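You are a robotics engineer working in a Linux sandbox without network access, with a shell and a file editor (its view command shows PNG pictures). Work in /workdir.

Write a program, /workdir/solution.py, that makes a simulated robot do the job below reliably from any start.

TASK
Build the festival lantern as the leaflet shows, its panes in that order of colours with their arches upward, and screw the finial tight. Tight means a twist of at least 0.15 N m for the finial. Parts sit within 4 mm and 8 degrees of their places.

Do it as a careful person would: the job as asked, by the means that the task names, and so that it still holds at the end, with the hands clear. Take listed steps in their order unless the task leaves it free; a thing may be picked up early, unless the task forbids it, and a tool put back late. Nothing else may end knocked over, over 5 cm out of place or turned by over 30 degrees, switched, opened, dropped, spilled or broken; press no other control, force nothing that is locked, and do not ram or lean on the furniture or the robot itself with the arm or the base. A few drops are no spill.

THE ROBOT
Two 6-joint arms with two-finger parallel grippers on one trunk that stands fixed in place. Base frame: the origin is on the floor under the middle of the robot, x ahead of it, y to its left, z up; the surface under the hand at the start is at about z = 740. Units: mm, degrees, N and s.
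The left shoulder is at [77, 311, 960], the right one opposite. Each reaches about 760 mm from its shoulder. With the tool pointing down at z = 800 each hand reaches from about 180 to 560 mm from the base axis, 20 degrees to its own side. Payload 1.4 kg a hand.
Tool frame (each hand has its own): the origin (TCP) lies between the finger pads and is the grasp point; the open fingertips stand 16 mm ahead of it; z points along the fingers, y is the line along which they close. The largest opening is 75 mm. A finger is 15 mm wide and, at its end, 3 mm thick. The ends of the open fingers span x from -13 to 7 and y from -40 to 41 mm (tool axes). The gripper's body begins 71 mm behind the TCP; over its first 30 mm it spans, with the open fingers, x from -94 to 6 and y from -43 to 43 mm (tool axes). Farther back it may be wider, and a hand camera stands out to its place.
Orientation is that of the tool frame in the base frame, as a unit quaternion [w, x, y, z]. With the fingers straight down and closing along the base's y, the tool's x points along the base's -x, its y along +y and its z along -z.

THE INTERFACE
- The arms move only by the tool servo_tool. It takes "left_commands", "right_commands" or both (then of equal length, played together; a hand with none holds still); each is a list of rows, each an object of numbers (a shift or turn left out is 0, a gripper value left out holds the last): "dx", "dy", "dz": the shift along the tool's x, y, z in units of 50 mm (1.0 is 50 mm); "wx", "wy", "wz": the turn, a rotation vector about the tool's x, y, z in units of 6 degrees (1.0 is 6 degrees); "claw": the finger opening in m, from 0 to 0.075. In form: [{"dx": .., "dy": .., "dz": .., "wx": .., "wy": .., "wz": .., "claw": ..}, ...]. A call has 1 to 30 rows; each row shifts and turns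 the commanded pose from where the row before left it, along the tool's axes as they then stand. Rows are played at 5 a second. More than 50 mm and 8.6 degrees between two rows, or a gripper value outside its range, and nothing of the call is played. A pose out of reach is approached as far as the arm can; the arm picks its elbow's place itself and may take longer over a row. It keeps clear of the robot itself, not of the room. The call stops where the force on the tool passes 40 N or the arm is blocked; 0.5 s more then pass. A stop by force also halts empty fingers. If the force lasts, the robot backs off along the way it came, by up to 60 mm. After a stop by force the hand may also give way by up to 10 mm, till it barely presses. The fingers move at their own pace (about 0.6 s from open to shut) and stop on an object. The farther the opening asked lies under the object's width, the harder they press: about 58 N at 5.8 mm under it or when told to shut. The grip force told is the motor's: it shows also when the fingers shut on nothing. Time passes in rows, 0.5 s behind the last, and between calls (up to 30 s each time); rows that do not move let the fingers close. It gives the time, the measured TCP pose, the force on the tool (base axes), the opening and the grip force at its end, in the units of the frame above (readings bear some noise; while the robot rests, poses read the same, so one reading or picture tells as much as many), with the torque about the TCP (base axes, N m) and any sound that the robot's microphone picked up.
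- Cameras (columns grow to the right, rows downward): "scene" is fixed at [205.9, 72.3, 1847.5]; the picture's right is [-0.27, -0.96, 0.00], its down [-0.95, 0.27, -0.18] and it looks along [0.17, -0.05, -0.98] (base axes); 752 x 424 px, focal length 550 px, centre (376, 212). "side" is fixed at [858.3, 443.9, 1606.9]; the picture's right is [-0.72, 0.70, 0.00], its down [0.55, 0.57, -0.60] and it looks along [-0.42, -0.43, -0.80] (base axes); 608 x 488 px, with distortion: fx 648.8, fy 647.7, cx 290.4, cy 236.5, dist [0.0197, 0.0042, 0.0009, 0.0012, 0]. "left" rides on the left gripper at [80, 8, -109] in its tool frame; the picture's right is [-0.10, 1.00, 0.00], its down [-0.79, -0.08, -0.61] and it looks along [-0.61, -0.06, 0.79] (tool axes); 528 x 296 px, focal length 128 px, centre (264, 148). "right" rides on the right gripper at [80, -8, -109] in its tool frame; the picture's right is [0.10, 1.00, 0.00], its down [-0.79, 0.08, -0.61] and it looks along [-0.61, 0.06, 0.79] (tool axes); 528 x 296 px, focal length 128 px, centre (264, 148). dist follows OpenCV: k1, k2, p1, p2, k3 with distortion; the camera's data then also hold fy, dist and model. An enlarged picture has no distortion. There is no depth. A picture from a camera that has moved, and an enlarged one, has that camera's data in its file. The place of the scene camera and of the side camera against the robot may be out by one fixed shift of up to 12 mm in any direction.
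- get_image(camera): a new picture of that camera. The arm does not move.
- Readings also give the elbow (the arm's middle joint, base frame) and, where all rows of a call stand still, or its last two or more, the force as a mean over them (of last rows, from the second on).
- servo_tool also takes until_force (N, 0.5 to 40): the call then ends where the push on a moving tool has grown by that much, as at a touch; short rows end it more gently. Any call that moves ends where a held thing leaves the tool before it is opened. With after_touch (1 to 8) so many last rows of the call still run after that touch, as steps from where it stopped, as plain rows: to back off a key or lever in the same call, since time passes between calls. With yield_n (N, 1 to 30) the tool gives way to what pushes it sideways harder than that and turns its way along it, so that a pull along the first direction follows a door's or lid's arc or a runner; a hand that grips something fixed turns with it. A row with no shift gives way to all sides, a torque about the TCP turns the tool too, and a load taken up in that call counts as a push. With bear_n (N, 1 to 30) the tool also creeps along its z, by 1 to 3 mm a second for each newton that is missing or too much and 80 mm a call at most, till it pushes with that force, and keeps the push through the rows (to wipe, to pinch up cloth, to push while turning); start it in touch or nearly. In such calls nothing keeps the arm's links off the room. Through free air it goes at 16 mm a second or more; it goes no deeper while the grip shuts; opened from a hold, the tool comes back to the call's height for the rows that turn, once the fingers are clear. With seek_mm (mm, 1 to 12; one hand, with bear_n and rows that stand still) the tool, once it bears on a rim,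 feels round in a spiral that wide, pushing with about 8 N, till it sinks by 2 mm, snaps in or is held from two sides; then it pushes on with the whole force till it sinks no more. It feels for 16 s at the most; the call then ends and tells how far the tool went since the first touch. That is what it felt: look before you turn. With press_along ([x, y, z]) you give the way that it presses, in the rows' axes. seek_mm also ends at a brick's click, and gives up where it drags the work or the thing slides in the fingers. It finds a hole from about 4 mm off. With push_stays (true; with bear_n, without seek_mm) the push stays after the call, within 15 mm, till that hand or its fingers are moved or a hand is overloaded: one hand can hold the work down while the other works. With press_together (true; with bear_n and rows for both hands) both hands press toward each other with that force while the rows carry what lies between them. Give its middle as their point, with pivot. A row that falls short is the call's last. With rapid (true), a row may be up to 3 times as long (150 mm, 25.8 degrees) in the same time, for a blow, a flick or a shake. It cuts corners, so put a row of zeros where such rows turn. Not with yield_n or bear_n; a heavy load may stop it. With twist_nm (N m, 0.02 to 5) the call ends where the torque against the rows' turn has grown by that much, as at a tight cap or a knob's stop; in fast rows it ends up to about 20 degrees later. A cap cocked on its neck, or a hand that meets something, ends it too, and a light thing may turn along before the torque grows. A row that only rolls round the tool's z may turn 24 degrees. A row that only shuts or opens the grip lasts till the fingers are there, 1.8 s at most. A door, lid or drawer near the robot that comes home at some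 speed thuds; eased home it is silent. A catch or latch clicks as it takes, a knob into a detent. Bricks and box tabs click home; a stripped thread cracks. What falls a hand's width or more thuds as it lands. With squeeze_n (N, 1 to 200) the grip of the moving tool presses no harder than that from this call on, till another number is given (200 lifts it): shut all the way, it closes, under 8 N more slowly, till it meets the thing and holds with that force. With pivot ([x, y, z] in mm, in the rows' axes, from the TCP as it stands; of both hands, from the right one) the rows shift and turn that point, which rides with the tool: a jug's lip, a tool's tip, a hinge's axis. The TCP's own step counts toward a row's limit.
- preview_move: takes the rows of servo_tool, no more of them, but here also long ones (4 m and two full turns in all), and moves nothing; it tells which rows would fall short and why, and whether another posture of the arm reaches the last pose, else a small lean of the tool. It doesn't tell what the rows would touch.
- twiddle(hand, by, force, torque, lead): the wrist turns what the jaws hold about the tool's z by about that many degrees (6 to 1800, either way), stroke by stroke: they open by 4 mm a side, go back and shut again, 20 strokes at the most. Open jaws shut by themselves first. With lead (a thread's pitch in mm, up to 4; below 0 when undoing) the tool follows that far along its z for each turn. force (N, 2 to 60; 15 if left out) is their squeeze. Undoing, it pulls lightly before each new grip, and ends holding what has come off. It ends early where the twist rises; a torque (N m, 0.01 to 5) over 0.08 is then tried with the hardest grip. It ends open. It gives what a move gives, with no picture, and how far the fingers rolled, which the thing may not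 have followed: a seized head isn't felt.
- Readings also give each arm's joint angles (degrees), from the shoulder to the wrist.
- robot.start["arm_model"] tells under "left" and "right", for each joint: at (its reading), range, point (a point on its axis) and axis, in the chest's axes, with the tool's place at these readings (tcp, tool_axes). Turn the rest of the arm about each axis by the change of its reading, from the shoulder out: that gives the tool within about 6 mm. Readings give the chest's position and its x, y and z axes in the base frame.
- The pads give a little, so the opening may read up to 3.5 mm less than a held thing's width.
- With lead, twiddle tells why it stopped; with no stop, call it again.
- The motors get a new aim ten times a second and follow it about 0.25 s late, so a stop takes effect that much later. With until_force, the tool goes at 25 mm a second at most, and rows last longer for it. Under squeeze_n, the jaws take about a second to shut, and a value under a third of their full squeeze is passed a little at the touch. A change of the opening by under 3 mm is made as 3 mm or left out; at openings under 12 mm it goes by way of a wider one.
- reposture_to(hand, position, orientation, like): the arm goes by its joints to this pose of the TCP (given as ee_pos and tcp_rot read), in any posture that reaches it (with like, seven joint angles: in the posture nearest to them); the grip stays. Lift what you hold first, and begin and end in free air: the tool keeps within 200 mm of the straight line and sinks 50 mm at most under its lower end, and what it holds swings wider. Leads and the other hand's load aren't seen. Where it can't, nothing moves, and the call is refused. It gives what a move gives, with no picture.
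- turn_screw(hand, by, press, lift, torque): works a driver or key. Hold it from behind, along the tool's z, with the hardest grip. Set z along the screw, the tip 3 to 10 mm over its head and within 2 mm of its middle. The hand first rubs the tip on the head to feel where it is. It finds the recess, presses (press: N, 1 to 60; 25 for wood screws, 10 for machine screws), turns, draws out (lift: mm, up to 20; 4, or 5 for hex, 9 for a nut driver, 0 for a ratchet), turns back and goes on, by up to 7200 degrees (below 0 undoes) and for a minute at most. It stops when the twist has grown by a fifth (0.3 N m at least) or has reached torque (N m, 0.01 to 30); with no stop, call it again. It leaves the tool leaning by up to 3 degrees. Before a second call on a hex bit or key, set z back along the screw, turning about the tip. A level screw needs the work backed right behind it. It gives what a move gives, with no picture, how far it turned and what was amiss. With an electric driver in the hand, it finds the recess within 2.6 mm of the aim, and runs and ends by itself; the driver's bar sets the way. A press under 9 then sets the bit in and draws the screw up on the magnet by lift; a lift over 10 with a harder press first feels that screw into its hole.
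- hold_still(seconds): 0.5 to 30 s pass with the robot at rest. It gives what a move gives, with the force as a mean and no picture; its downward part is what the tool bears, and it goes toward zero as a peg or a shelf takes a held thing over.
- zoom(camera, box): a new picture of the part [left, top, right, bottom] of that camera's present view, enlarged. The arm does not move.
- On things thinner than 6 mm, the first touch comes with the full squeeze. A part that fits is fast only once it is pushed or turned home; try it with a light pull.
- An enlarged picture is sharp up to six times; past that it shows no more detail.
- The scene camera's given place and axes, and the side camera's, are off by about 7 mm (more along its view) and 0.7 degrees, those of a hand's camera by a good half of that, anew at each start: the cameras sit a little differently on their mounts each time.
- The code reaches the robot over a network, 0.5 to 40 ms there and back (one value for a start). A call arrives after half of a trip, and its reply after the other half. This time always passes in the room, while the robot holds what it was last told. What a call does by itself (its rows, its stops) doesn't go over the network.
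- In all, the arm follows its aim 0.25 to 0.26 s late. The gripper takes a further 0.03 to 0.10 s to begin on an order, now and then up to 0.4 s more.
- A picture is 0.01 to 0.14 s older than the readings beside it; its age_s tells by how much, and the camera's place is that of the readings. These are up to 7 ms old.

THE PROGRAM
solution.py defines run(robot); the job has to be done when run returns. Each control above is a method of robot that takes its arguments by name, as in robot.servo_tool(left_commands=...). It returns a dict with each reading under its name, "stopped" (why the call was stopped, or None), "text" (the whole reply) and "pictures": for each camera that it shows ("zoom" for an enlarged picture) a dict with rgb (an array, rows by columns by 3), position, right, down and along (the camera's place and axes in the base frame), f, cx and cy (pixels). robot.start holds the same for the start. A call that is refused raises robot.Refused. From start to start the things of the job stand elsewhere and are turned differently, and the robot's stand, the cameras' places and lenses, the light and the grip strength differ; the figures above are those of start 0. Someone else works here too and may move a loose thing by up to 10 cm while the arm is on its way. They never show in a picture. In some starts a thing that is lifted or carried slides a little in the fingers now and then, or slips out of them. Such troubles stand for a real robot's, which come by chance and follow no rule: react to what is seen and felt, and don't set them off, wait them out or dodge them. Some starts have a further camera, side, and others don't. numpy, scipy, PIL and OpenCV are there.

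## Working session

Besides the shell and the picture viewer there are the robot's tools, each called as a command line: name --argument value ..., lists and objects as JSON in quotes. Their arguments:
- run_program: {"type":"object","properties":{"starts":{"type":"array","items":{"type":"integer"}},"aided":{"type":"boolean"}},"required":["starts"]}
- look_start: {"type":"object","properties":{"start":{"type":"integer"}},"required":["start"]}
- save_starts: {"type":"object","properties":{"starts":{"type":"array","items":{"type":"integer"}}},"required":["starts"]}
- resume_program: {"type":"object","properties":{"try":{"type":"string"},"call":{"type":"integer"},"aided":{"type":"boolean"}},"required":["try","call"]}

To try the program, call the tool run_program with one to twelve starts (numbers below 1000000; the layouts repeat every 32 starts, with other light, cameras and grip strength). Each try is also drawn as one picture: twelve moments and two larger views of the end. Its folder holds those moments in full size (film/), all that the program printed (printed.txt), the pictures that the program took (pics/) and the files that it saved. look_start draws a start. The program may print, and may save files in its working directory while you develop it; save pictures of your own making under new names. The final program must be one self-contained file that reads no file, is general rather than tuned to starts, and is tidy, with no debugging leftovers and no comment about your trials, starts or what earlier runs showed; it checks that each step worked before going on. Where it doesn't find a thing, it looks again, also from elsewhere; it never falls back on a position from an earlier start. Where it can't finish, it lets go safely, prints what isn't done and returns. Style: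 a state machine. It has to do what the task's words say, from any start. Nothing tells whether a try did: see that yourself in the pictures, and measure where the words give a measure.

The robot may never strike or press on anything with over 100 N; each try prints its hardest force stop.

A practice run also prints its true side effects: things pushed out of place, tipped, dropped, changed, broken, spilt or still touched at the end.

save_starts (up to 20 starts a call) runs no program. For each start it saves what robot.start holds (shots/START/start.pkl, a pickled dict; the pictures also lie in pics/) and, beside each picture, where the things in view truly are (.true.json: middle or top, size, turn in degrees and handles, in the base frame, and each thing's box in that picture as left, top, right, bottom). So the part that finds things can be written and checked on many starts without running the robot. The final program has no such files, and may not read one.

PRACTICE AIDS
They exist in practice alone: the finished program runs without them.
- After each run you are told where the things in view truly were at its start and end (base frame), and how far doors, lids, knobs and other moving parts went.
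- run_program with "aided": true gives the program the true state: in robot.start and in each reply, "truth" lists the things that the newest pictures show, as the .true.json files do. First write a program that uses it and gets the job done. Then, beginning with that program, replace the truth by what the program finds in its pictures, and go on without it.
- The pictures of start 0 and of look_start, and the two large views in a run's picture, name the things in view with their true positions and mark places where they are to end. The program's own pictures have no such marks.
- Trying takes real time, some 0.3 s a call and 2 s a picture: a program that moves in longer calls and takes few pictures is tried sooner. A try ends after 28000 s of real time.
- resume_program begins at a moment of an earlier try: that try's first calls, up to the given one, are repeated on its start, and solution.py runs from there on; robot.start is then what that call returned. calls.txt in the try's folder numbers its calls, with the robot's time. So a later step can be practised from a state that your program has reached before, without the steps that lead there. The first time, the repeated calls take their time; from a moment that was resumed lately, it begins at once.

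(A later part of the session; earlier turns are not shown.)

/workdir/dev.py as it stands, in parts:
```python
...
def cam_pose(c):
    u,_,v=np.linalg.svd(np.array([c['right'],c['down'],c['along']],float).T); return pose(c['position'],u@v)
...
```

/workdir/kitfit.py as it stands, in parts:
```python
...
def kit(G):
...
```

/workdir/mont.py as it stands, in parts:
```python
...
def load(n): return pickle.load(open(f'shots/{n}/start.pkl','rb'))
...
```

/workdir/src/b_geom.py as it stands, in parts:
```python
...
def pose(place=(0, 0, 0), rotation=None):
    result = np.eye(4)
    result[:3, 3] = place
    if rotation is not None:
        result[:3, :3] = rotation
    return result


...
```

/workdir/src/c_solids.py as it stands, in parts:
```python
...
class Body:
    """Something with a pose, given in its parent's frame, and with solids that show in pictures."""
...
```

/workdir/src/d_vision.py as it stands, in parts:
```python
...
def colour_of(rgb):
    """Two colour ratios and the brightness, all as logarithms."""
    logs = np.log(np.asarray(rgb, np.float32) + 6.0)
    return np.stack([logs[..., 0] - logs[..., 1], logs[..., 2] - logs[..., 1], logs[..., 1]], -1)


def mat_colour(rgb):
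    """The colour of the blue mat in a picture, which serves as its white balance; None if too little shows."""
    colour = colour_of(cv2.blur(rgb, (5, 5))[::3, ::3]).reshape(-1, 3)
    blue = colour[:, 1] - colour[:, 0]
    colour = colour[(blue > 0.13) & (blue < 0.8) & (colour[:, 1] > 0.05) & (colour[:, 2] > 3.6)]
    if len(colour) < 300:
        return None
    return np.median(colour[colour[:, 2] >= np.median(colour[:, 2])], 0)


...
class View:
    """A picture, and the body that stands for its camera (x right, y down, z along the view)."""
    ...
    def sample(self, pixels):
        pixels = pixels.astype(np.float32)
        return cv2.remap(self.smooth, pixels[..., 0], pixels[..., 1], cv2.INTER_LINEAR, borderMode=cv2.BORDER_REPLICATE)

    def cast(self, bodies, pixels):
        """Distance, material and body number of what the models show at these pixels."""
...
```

View /workdir/v/a.png

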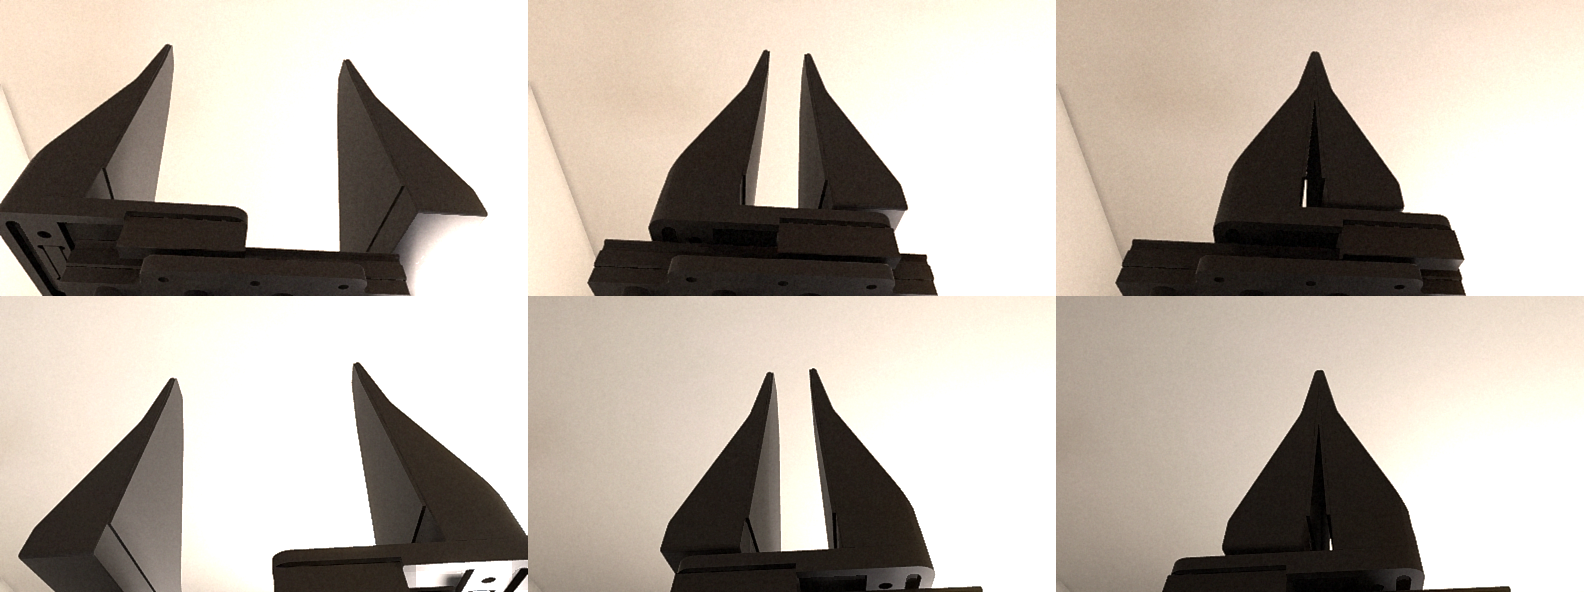

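```bash
cd /workdir && cat > matc.py <<'EOF'
from kitfit import *
def origin(n):
    th=json.load(open(f'shots/{n}/pics/000_scene.true.json'))['things']; p=[t['centre'] for t in th if 'pillar' in t['name']]
    for cam in ('side','right','left'):
        try: p+=[t['centre'] for t in json.load(open(f'shots/{n}/pics/000_{cam}.true.json'))['things'] if 'pillar' in t['name']]
        except Exception: pass
    p=np.array(p); return np.array([p[:,0].min()+100,p[:,1].min()-145,749])
if __name__=='__main__':
  K=kit(G); scene=[Body(n,s) for n,s in K.items()]
  for n in range(12):
    st=pickle.load(open(f'shots/{n}/start.pkl','rb')); out=[]
    for h in ('scene','left','right'):
        p=st['pictures'][h]; v=View(p,Body('c',T=pose(-origin(n))@cam_pose(p)),0)
        px=np.mgrid[2:v.size[0]:3,2:v.size[1]:3].reshape(2,-1).T.astype(float); m=v.cast(scene,px)[1]==MATERIAL['mat']
        c=colour_of(v.sample(px[m][None])[0]); b=c[:,1]-c[:,0]; c=c[b>np.percentile(b,60)]
        mc=mat_colour(p['rgb'])
        out.append(f'{h} {m.sum()} {np.median(c,0)} {mc}')
    print(n,' | '.join(out))
EOF
python3 matc.py
```

```text
0 scene 5678 [-0.03  0.09  4.53] [-0.03  0.1   4.56] | left 1476 [-0.08  0.13  4.5 ] [-0.08  0.12  4.53] | right 2258 [-0.05  0.11  4.57] [-0.05  0.11  4.61]
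1 scene 3565 [-0.07  0.09  4.5 ] [-0.07  0.08  4.54] | left 1323 [-0.01  0.05  4.49] None | right 1936 [-0.01  0.06  4.67] None
2 scene 3637 [-0.09  0.11  4.49] [-0.08  0.11  4.54] | left 1374 [-0.08  0.1   4.48] [-0.08  0.1   4.5 ] | right 2473 [-0.05  0.11  4.56] [-0.05  0.11  4.61]
3 scene 4386 [-0.03  0.08  4.48] None | left 919 [-0.08  0.12  4.59] [-0.08  0.11  4.62] | right 1265 [-0.05  0.05  4.65] None
4 scene 5651 [-0.08  0.07  4.55] [-0.08  0.07  4.6 ] | left 1470 [-0.09  0.1   4.56] [-0.09  0.09  4.6 ] | right 2300 [-0.04  0.07  4.37] None
5 scene 4137 [-0.05  0.09  4.68] [-0.05  0.09  4.71] | left 1369 [-0.06  0.1   4.53] [-0.06  0.1   4.55] | right 2065 [-0.05  0.08  4.58] [-0.05  0.09  4.62]
6 scene 4204 [-0.05  0.09  4.59] [-0.05  0.09  4.62] | left 1013 [-0.05  0.08  4.65] None | right 1641 [-0.06  0.08  4.72] [-0.06  0.09  4.77]
7 scene 3219 [-0.08  0.11  4.46] [-0.07  0.11  4.5 ] | left 1340 [-0.09  0.12  4.4 ] [-0.09  0.12  4.44] | right 1911 [-0.1   0.16  4.53] [-0.1   0.15  4.56]
8 scene 5157 [-0.03  0.07  4.53] None | left 1544 [-0.05  0.08  4.45] [-0.06  0.09  4.48] | right 2742 [-0.12  0.13  4.65] [-0.11  0.13  4.67]
9 scene 5846 [-0.08  0.1   4.46] [-0.07  0.09  4.5 ] | left 1601 [-0.05  0.08  4.61] [-0.06  0.09  4.65] | right 3578 [-0.04  0.08  4.53] None
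10 scene 5709 [-0.07  0.08  4.62] [-0.07  0.08  4.66] | left 1476 [-0.09  0.11  4.5 ] [-0.09  0.11  4.62] | right 2652 [-0.09  0.12  4.69] [-0.09  0.12  4.73]
11 scene 4711 [-0.06  0.05  4.56] None | left 1155 [-0.06  0.07  4.63] [-0.07  0.08  4.66] | right 1448 [-0.03  0.06  4.54] None
```

```bash
cd /workdir && python3 - <<'EOF'
s=open('src/d_vision.py').read()
s=s.replace("colour = colour[(blue > 0.13) & (blue < 0.8) & (colour[:, 1] > 0.05) & (colour[:, 2] > 3.6)]","colour = colour[(blue > -0.02) & (blue < 0.42) & (colour[:, 1] > 0.0) & (np.abs(colour[:, 2] - 4.55) < 0.55)]")
open('src/d_vision.py','w').write(s)
EOF
python3 matc.py | cut -c1-200 | tail -11; python3 fingfit.py
```

```text
1 scene 3565 [-0.07  0.09  4.5 ] [-0.07  0.08  4.54] | left 1323 [-0.01  0.05  4.49] [-0.01  0.04  4.52] | right 1936 [-0.01  0.06  4.67] [-0.01  0.05  4.69]
2 scene 3637 [-0.09  0.11  4.49] [-0.08  0.11  4.55] | left 1374 [-0.08  0.1   4.48] [-0.08  0.1   4.51] | right 2473 [-0.05  0.11  4.56] [-0.04  0.1   4.61]
3 scene 4386 [-0.03  0.08  4.48] [-0.02  0.07  4.52] | left 919 [-0.08  0.12  4.59] [-0.07  0.11  4.61] | right 1265 [-0.05  0.05  4.65] [-0.05  0.05  4.66]
4 scene 5651 [-0.08  0.07  4.55] [-0.08  0.07  4.58] | left 1470 [-0.09  0.1   4.56] [-0.09  0.09  4.6 ] | right 2300 [-0.04  0.07  4.37] [-0.04  0.06  4.42]
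5 scene 4137 [-0.05  0.09  4.68] [-0.05  0.09  4.71] | left 1369 [-0.06  0.1   4.53] [-0.06  0.1   4.54] | right 2065 [-0.05  0.08  4.58] [-0.04  0.07  4.62]
6 scene 4204 [-0.05  0.09  4.59] [-0.04  0.08  4.64] | left 1013 [-0.05  0.08  4.65] [-0.05  0.08  4.68] | right 1641 [-0.06  0.08  4.72] [-0.05  0.08  4.75]
7 scene 3219 [-0.08  0.11  4.46] [-0.07  0.11  4.51] | left 1340 [-0.09  0.12  4.4 ] [-0.08  0.12  4.43] | right 1911 [-0.1   0.16  4.53] [-0.09  0.15  4.56]
8 scene 5157 [-0.03  0.07  4.53] [-0.03  0.07  4.55] | left 1544 [-0.05  0.08  4.45] [-0.05  0.08  4.47] | right 2742 [-0.12  0.13  4.65] [-0.11  0.13  4.67]
9 scene 5846 [-0.08  0.1   4.46] [-0.07  0.09  4.5 ] | left 1601 [-0.05  0.08  4.61] [-0.05  0.08  4.64] | right 3578 [-0.04  0.08  4.53] [-0.03  0.08  4.56]
10 scene 5709 [-0.07  0.08  4.62] [-0.06  0.08  4.65] | left 1476 [-0.09  0.11  4.5 ] [-0.08  0.11  4.62] | right 2652 [-0.09  0.12  4.69] [-0.08  0.12  4.72]
11 scene 4711 [-0.06  0.05  4.56] [-0.05  0.05  4.62] | left 1155 [-0.06  0.07  4.63] [-0.06  0.07  4.65] | right 1448 [-0.03  0.06  4.54] [-0.03  0.06  4.6 ]
0 6073 0.017533993822477778
1 6631 0.0661825501079204
2 6694 0.06331394160534437
3 6307 0.11593861155043465
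4 6347 0.1184921649394194
5 6356 0.1197234666713751
6 6307 0.12043752976426404
7 6301 0.12072682981673619
xa=-5.01(0.76) t0=2.74(0.13) z1=-11.84(0.70) xc=-26.14(0.88) xd=7.43(0.71) t1=7.14(0.19) i1=0.00(3.00) z2=-44.51(2.76) xe=-62.00(3.00) xf=6.97(0.82) t2=21.24(1.28) i2=1.50(3.00) zt=14.50(3.00) xt=6.70(0.68)
(0, 'right') [ 0.29  1.71 -3.94] [-0.09 -0.04 -0.05]
(0, 'left') [ 4.39 -0.46  5.47] [0.01 0.17 0.04]
(1, 'right') [-2.44  0.7  -0.72] [-0.02 -0.05 -0.  ]
(1, 'left') [0.2  1.2  1.92] [-0.13  0.02 -0.06]
(2, 'right') [-3.87 -2.76  7.06] [ 0.19 -0.06  0.12]
(2, 'left') [ 2.71 -5.12 -0.27] [ 0.46 -0.03 -0.05]
(3, 'right') [ 1.27  5.12 -1.86] [-0.16  0.04 -0.08]
(3, 'left') [-5.29  0.23  5.12] [ 0.03  0.01 -0.11]
(4, 'right') [-6.19 -0.06  4.88] [ 0.16 -0.09 -0.09]
(4, 'left') [ 6.28 -0.75  2.48] [ 0.09  0.16 -0.04]
(5, 'right') [ 0.77 -0.95  0.79] [ 0.16 -0.03 -0.  ]
(5, 'left') [-0.91 -2.34  5.41] [-0.25  0.19  0.12]
[[  -0.1    -0.79   -0.61   80.24]
 [   1.     -0.08   -0.06    8.24]
 [  -0.     -0.61    0.79 -109.55]
 [   0.      0.      0.      1.  ]] [[   0.1    -0.79   -0.61   80.08]
 [   1.      0.08    0.06   -7.16]
 [  -0.     -0.61    0.79 -110.02]
 [   0.      0.      0.      1.  ]]
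```

View /workdir/v/a.png

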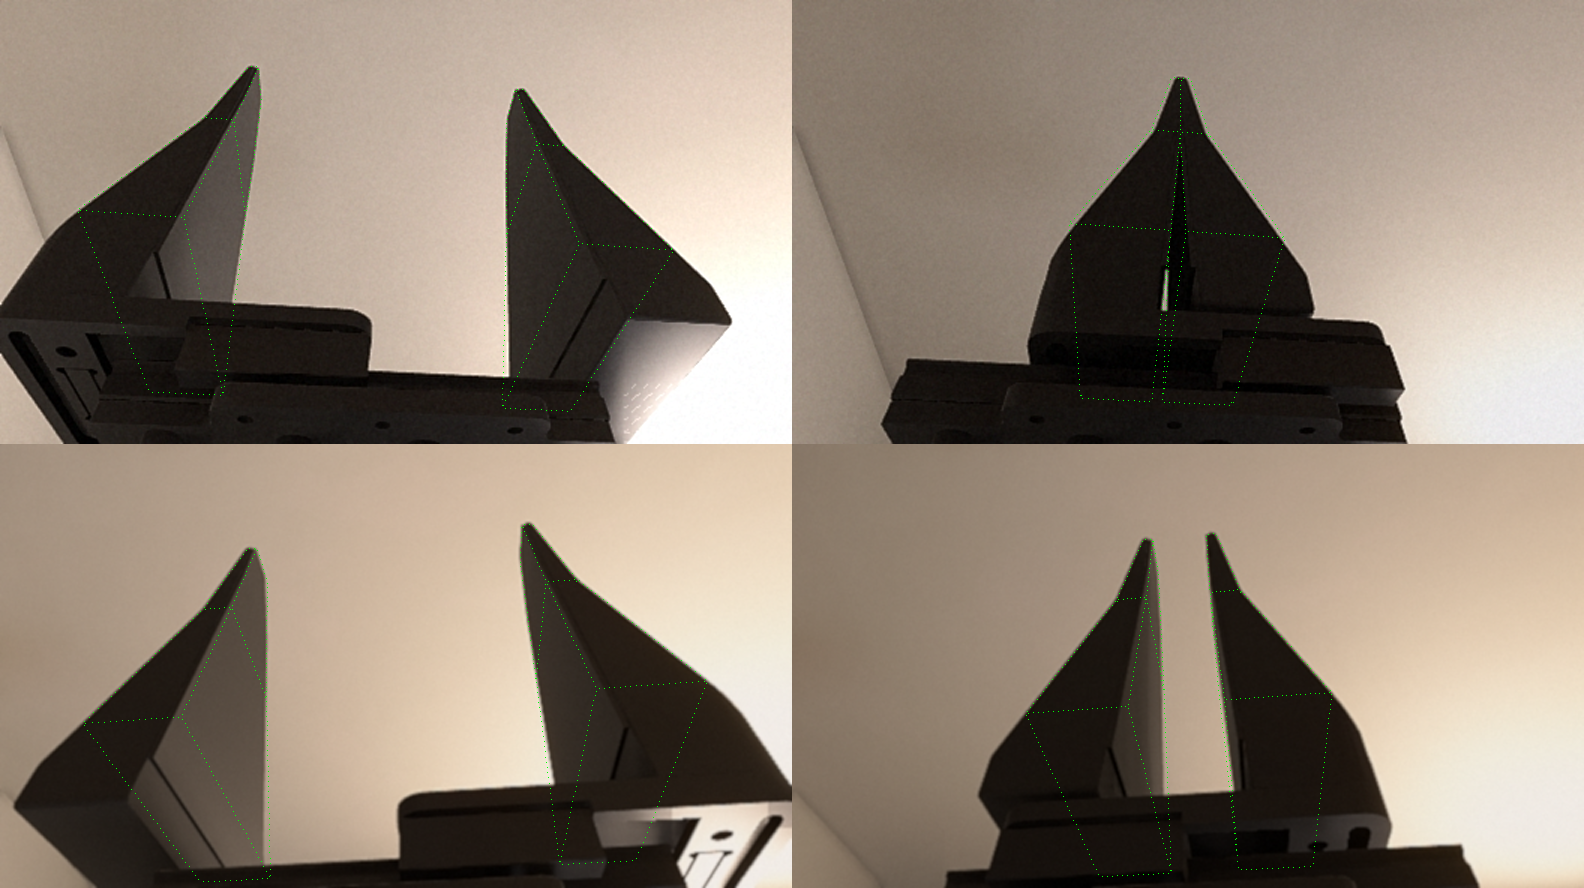

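```bash
cd /workdir && ls -la . src && wc -l src/*
```

```text
.:
total 128
drwxr-xr-x  8 agent agent 4096 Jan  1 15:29 .
drwxr-xr-x 22 root  root  4096 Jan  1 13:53 ..
-rw-r--r--  1 agent agent 1013 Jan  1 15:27 G.json
-rw-r--r--  1 agent agent  963 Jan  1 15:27 LP.pkl
-rw-r--r--  1 agent agent 4868 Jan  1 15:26 bundle.py
-rw-r--r--  1 agent agent 5839 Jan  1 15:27 cams.pkl
-rw-r--r--  1 agent agent 1787 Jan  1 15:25 dev.py
-rw-r--r--  1 agent agent 1683 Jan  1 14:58 e1.py
-rw-r--r--  1 agent agent 2027 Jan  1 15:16 e2.py
-rw-r--r--  1 agent agent  475 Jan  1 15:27 e3.py
-rw-r--r--  1 agent agent 5335 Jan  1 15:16 explib.py
-rw-r--r--  1 agent agent 1343 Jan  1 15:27 fing.py
-rw-r--r--  1 agent agent 2837 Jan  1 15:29 fingfit.py
-rw-r--r--  1 agent agent 3018 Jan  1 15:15 kin.py
-rw-r--r--  1 agent agent 3616 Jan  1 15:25 kitfit.py
-rw-r--r--  1 agent agent 1049 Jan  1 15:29 matc.py
-rw-r--r--  1 agent agent  550 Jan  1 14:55 mont.py
drwxr-xr-x  2 agent agent 4096 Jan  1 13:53 pics
-rw-r--r--  1 agent agent 1612 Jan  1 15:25 pix.py
-rw-r--r--  1 agent agent 1237 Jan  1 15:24 rect.py
drwxr-xr-x 11 agent agent 4096 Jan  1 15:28 runs
drwxr-xr-x 14 agent agent 4096 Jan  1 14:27 shots
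-rw-r--r--  1 agent agent 5810 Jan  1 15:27 solution.py
drwxr-xr-x  2 agent agent 4096 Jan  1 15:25 src
drwxr-xr-x  3 agent agent 4096 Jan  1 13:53 start0
-rw-r--r--  1 agent agent  676 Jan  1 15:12 tile.py
drwxr-xr-x  2 agent agent 4096 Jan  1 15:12 v

src:
total 40
drwxr-xr-x 2 agent agent  4096 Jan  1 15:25 .
drwxr-xr-x 8 agent agent  4096 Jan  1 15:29 ..
-rw-r--r-- 1 agent agent   713 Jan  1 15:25 a_head.py
-rw-r--r-- 1 agent agent  1763 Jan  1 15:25 b2_colours.py
-rw-r--r-- 1 agent agent  2094 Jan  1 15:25 b_geom.py
-rw-r--r-- 1 agent agent  5580 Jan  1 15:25 c_solids.py
-rw-r--r-- 1 agent agent 11406 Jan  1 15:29 d_vision.py
   17 src/a_head.py
   30 src/b2_colours.py
   90 src/b_geom.py
  121 src/c_solids.py
  207 src/d_vision.py
  465 total
```

```bash
cd /workdir && cat src/a_head.py src/b_geom.py src/b2_colours.py src/c_solids.py
```

```text
"""Builds the festival lantern: holder, candle, pillars, panes, roof ring, dome, bead, finial.

Every part has a small solid model. The models are matched to the edges in the pictures, which
tells where the hands, the board and the parts truly are. A planner picks hand, grip and way for
each part, and a state machine fetches, fits and checks the parts in the leaflet's order.

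Lengths are in mm and angles in degrees, unless a name says otherwise. Poses are 4 x 4 matrices.
The world frame is the board's: its origin is on the mat under the middle of the lantern.
"""
import itertools
import math

import cv2
import numpy as np
from scipy.spatial import ConvexHull
from scipy.spatial.transform import Rotation


# ---------------------------------------------------------------------------- poses

UP = np.array([0.0, 0.0, 1.0])


def unit(v):
    v = np.asarray(v, float)
    return v / (np.linalg.norm(v, axis=-1, keepdims=True) + 1e-12)


def norm(v):
    return float(np.linalg.norm(v))


def turn(vector):
    """Rotation matrix of a rotation vector in degrees."""
    return cv2.Rodrigues(np.radians(np.asarray(vector, float)))[0]


def turn_vector(matrix):
    return np.degrees(Rotation.from_matrix(matrix).as_rotvec())


def pose(place=(0, 0, 0), rotation=None):
    result = np.eye(4)
    result[:3, 3] = place
    if rotation is not None:
        result[:3, :3] = rotation
    return result


def spun(degrees, place=(0, 0, 0)):
    return pose(place, turn([0, 0, degrees]))


def inverse(T):
    return pose(-T[:3, :3].T @ T[:3, 3], T[:3, :3].T)


def carry(T, points):
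    return np.asarray(points, float) @ T[:3, :3].T + T[:3, 3]


def shifted(T, by):
    return pose(T[:3, 3] + by, T[:3, :3])


def from_step(step):
    return pose(step[:3], turn(step[3:]))


def to_step(T):
    return np.r_[T[:3, 3], turn_vector(T[:3, :3])]


def between(A, B, share):
    swing = turn_vector(A[:3, :3].T @ B[:3, :3])
    return pose(A[:3, 3] + share * (B[:3, 3] - A[:3, 3]), A[:3, :3] @ turn(share * swing))


def apart(A, B):
    """Distance and angle between two poses."""
    step = to_step(inverse(A) @ B)
    return norm(step[:3]), norm(step[3:])


def angle_between(a, b):
    return math.degrees(math.atan2(norm(np.cross(a, b)), float(np.dot(a, b))))


def swing_onto(a, b):
    """The shortest rotation that takes direction a to direction b."""
    axis = np.cross(a, b)
    if norm(axis) < 1e-9:
        axis = np.cross(a, [0.3, 0.5, 0.8])
    return turn(unit(axis) * angle_between(a, b))


def heading(v):
    return math.degrees(math.atan2(v[1], v[0]))


def polar(radius, degrees, z=0.0):
    return np.array([radius * math.cos(math.radians(degrees)), radius * math.sin(math.radians(degrees)), z])


def wrap(degrees, period=360.0):
    return (degrees + period / 2) % period - period / 2


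COLOUR_TABLE = {
    'other': ((0.2, -0.2, 0.0), (0.5, 0.5, 1.0)),
    'mat': ((0.01, -0.01, -0.1), (0.04, 0.05, 0.4)),
    'table': ((0.26, -0.36, 0.2), (0.05, 0.07, 0.4)),
    'board': ((0.27, -0.38, -0.5), (0.08, 0.12, 0.4)),
    'wood': ((0.5, -0.38, -0.3), (0.12, 0.1, 0.45)),
    'wood side': ((0.5, -0.3, -0.9), (0.15, 0.14, 0.45)),
    'bore': ((0.5, -0.3, -1.7), (0.25, 0.25, 0.45)),
    'brass': ((0.32, -0.85, 0.3), (0.1, 0.2, 0.4)),
    'brass side': ((0.5, -0.95, -0.6), (0.25, 0.35, 0.55)),
    'gilt': ((0.36, -0.85, -0.1), (0.1, 0.2, 0.5)),
    'stand': ((0.32, -0.4, -0.4), (0.08, 0.1, 0.45)),
    'finger': ((0.17, -0.15, -0.9), (0.06, 0.06, 0.45)),
    'wax': ((0.21, -0.36, 0.3), (0.05, 0.06, 0.45)),
    'bead': ((0.17, -0.23, 0.45), (0.04, 0.04, 0.35)),
    'red': ((1.25, -0.15, -0.8), (0.25, 0.1, 0.4)),
    'pink': ((0.75, 0.08, -0.4), (0.16, 0.1, 0.45)),
    'blue': ((-0.3, 0.6, -0.6), (0.25, 0.25, 0.5)),
    'green': ((-0.7, -0.65, -0.2), (0.3, 0.15, 0.45)),
}
MATERIAL = {name: number for number, name in enumerate(COLOUR_TABLE)}
COLOUR_MEAN = np.array([row[0] for row in COLOUR_TABLE.values()])
COLOUR_WHITEN = np.array([np.diag(1 / np.array(row[1])) for row in COLOUR_TABLE.values()])
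COLOUR_PEAK = np.log(np.linalg.det(COLOUR_WHITEN)) + 2.0
DISTINCT = ~np.eye(len(MATERIAL), dtype=bool)
for alike in (('other', 'table'), ('wood', 'wood side'), ('wood', 'brass side'), ('wood side', 'brass side'), ('wood side', 'bore'),
              ('brass side', 'bore'), ('brass', 'gilt'), ('gilt', 'brass side'), ('stand', 'wood side'), ('table', 'board'),
              ('table', 'stand'), ('stand', 'wood'), ('table', 'wax')):
    DISTINCT[MATERIAL[alike[0]], MATERIAL[alike[1]]] = DISTINCT[MATERIAL[alike[1]], MATERIAL[alike[0]]] = False

# ---------------------------------------------------------------------------- solids

class Lathe:
    """A solid of revolution about z. Each row of the profile is (radius, z, material up to the next row)."""

    def __init__(self, profile, at=(0, 0, 0)):
        self.at = np.array(at, float)
        self.r = np.array([row[0] for row in profile], float)
        self.z = np.array([row[1] for row in profile], float)
        for i in range(1, len(self.z)):
            if abs(self.z[i] - self.z[i - 1]) < 1e-3:
                self.z[i] = self.z[i - 1] + 1e-3
        self.material = np.array([MATERIAL[row[2]] for row in profile[:-1]])
        self.slope = np.diff(self.r) / np.diff(self.z)
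        self.middle = self.at + [0, 0, (self.z.min() + self.z.max()) / 2]
        self.reach = math.hypot(self.r.max(), np.ptp(self.z) / 2)
        rims = self.r > 0.2
        self.circles = np.c_[self.at + np.outer(self.z[rims], UP), self.r[rims]]

    def lines(self, eye):
        """The outlines of the side faces as seen from eye."""
        eye = eye - self.at
        far = math.hypot(eye[0], eye[1]) + 1e-9
        cosine = (self.r[:-1] + self.slope * (eye[2] - self.z[:-1])) / far
        i = np.flatnonzero(np.abs(cosine) < 1)
        half = np.arccos(cosine[i])
        around = math.atan2(eye[1], eye[0]) + np.r_[half, -half]
        i = np.r_[i, i]
        ends = [np.c_[self.r[k] * np.cos(around), self.r[k] * np.sin(around), self.z[k]] for k in (i, i + 1)]
        return np.stack(ends, 1) + self.at

    def hit(self, eye, rays):
        """Distance and material of the first face that each ray meets."""
        eye = eye - self.at
        start = -rays @ eye
        o = eye + start[:, None] * rays
        dz, oz = rays[:, 2:], o[:, 2:]
        radius = self.r[:-1] + self.slope * (oz - self.z[:-1])
        a = (rays[:, :2] ** 2).sum(1)[:, None] - (self.slope * dz) ** 2
        b = (o[:, :2] * rays[:, :2]).sum(1)[:, None] - radius * self.slope * dz
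        c = (o[:, :2] ** 2).sum(1)[:, None] - radius ** 2
        with np.errstate(invalid='ignore', divide='ignore'):
            root = np.sqrt(b * b - a * c)
            t = np.stack([(-b - root) / a, (-b + root) / a])
            share = (oz + t * dz - self.z[:-1]) / np.diff(self.z)
            t = t + start[:, None]
            t = np.where((share >= 0) & (share <= 1) & (t > 0), t, np.inf).min(0)
        return t.min(1), self.material[t.argmin(1)]


class Hull:
    """A convex solid, with round holes (x, y, radius) right through it along z."""

    def __init__(self, points, material, faces=(), holes=()):
        """faces lists (direction, material) for faces that differ from the rest."""
        points = np.array(points, float)
        hull = ConvexHull(points)
        _, first, face = np.unique(np.round(hull.equations, 4) + 0.0, axis=0, return_index=True, return_inverse=True)
        self.planes = hull.equations[first]
        self.corners = points[hull.vertices]
        self.material = np.full(len(first), MATERIAL[material])
        for direction, name in faces:
            self.material[self.planes[:, :3] @ unit(direction) > 0.99] = MATERIAL[name]
        pairs = {tuple(sorted(np.delete(corners, k)))
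                 for i, corners in enumerate(hull.simplices) for k in range(3)
                 if face[i] != face[hull.neighbors[i, k]]}
        self.edges = points[np.array(sorted(pairs))]
        self.middle = (points.min(0) + points.max(0)) / 2
        self.reach = np.linalg.norm(points - self.middle, axis=1).max()
        self.holes = holes
        self.circles = np.array([[x, y, z, r] for x, y, r in holes
                                 for z in (points[:, 2].min(), points[:, 2].max())]).reshape(-1, 4)

    def lines(self, eye):
        return self.edges

    def hit(self, eye, rays):
        towards = rays @ self.planes[:, :3].T
        with np.errstate(invalid='ignore', divide='ignore'):
            t = -(self.planes[:, :3] @ eye + self.planes[:, 3]) / towards
        entries = np.where(towards < 0, t, -np.inf)
        enter, leave = entries.max(1), np.where(towards > 0, t, np.inf).min(1)
        material = self.material[entries.argmax(1)]
        for x, y, r in self.holes:
            o = eye[:2] - [x, y]
            a, b = (rays[:, :2] ** 2).sum(1) + 1e-12, rays[:, :2] @ o
            root = np.sqrt(np.maximum(b * b - a * (o @ o - r * r), 0))
            inside = (enter > (-b - root) / a) & (enter < (-b + root) / a)
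            enter = np.where(inside, (-b + root) / a, enter)
            material = np.where(inside, MATERIAL['bore' if r < 10 else 'wood side'], material)
        return np.where((enter < leave) & (enter > 0), enter, np.inf), material


def box(low, high):
    return np.array(list(itertools.product(*zip(low, high))), float)


def hexagon(apothem, z):
    return [polar(apothem / math.cos(math.pi / 6), 30 + 60 * k, z) for k in range(6)]


class Body:
    """Something with a pose, given in its parent's frame, and with solids that show in pictures."""

    def __init__(self, name, solids=(), T=None, parent=None):
        self.name, self.solids, self.parent = name, list(solids), parent
        self.T = np.eye(4) if T is None else T

    @property
    def world(self):
        return self.T if self.parent is None else self.parent.world @ self.T

    def rides_on(self, other):
        return self is other or (self.parent is not None and self.parent.rides_on(other))

    def attach(self, parent):
        world = self.world
        self.parent = parent
        self.T = world if parent is None else inverse(parent.world) @ world
```

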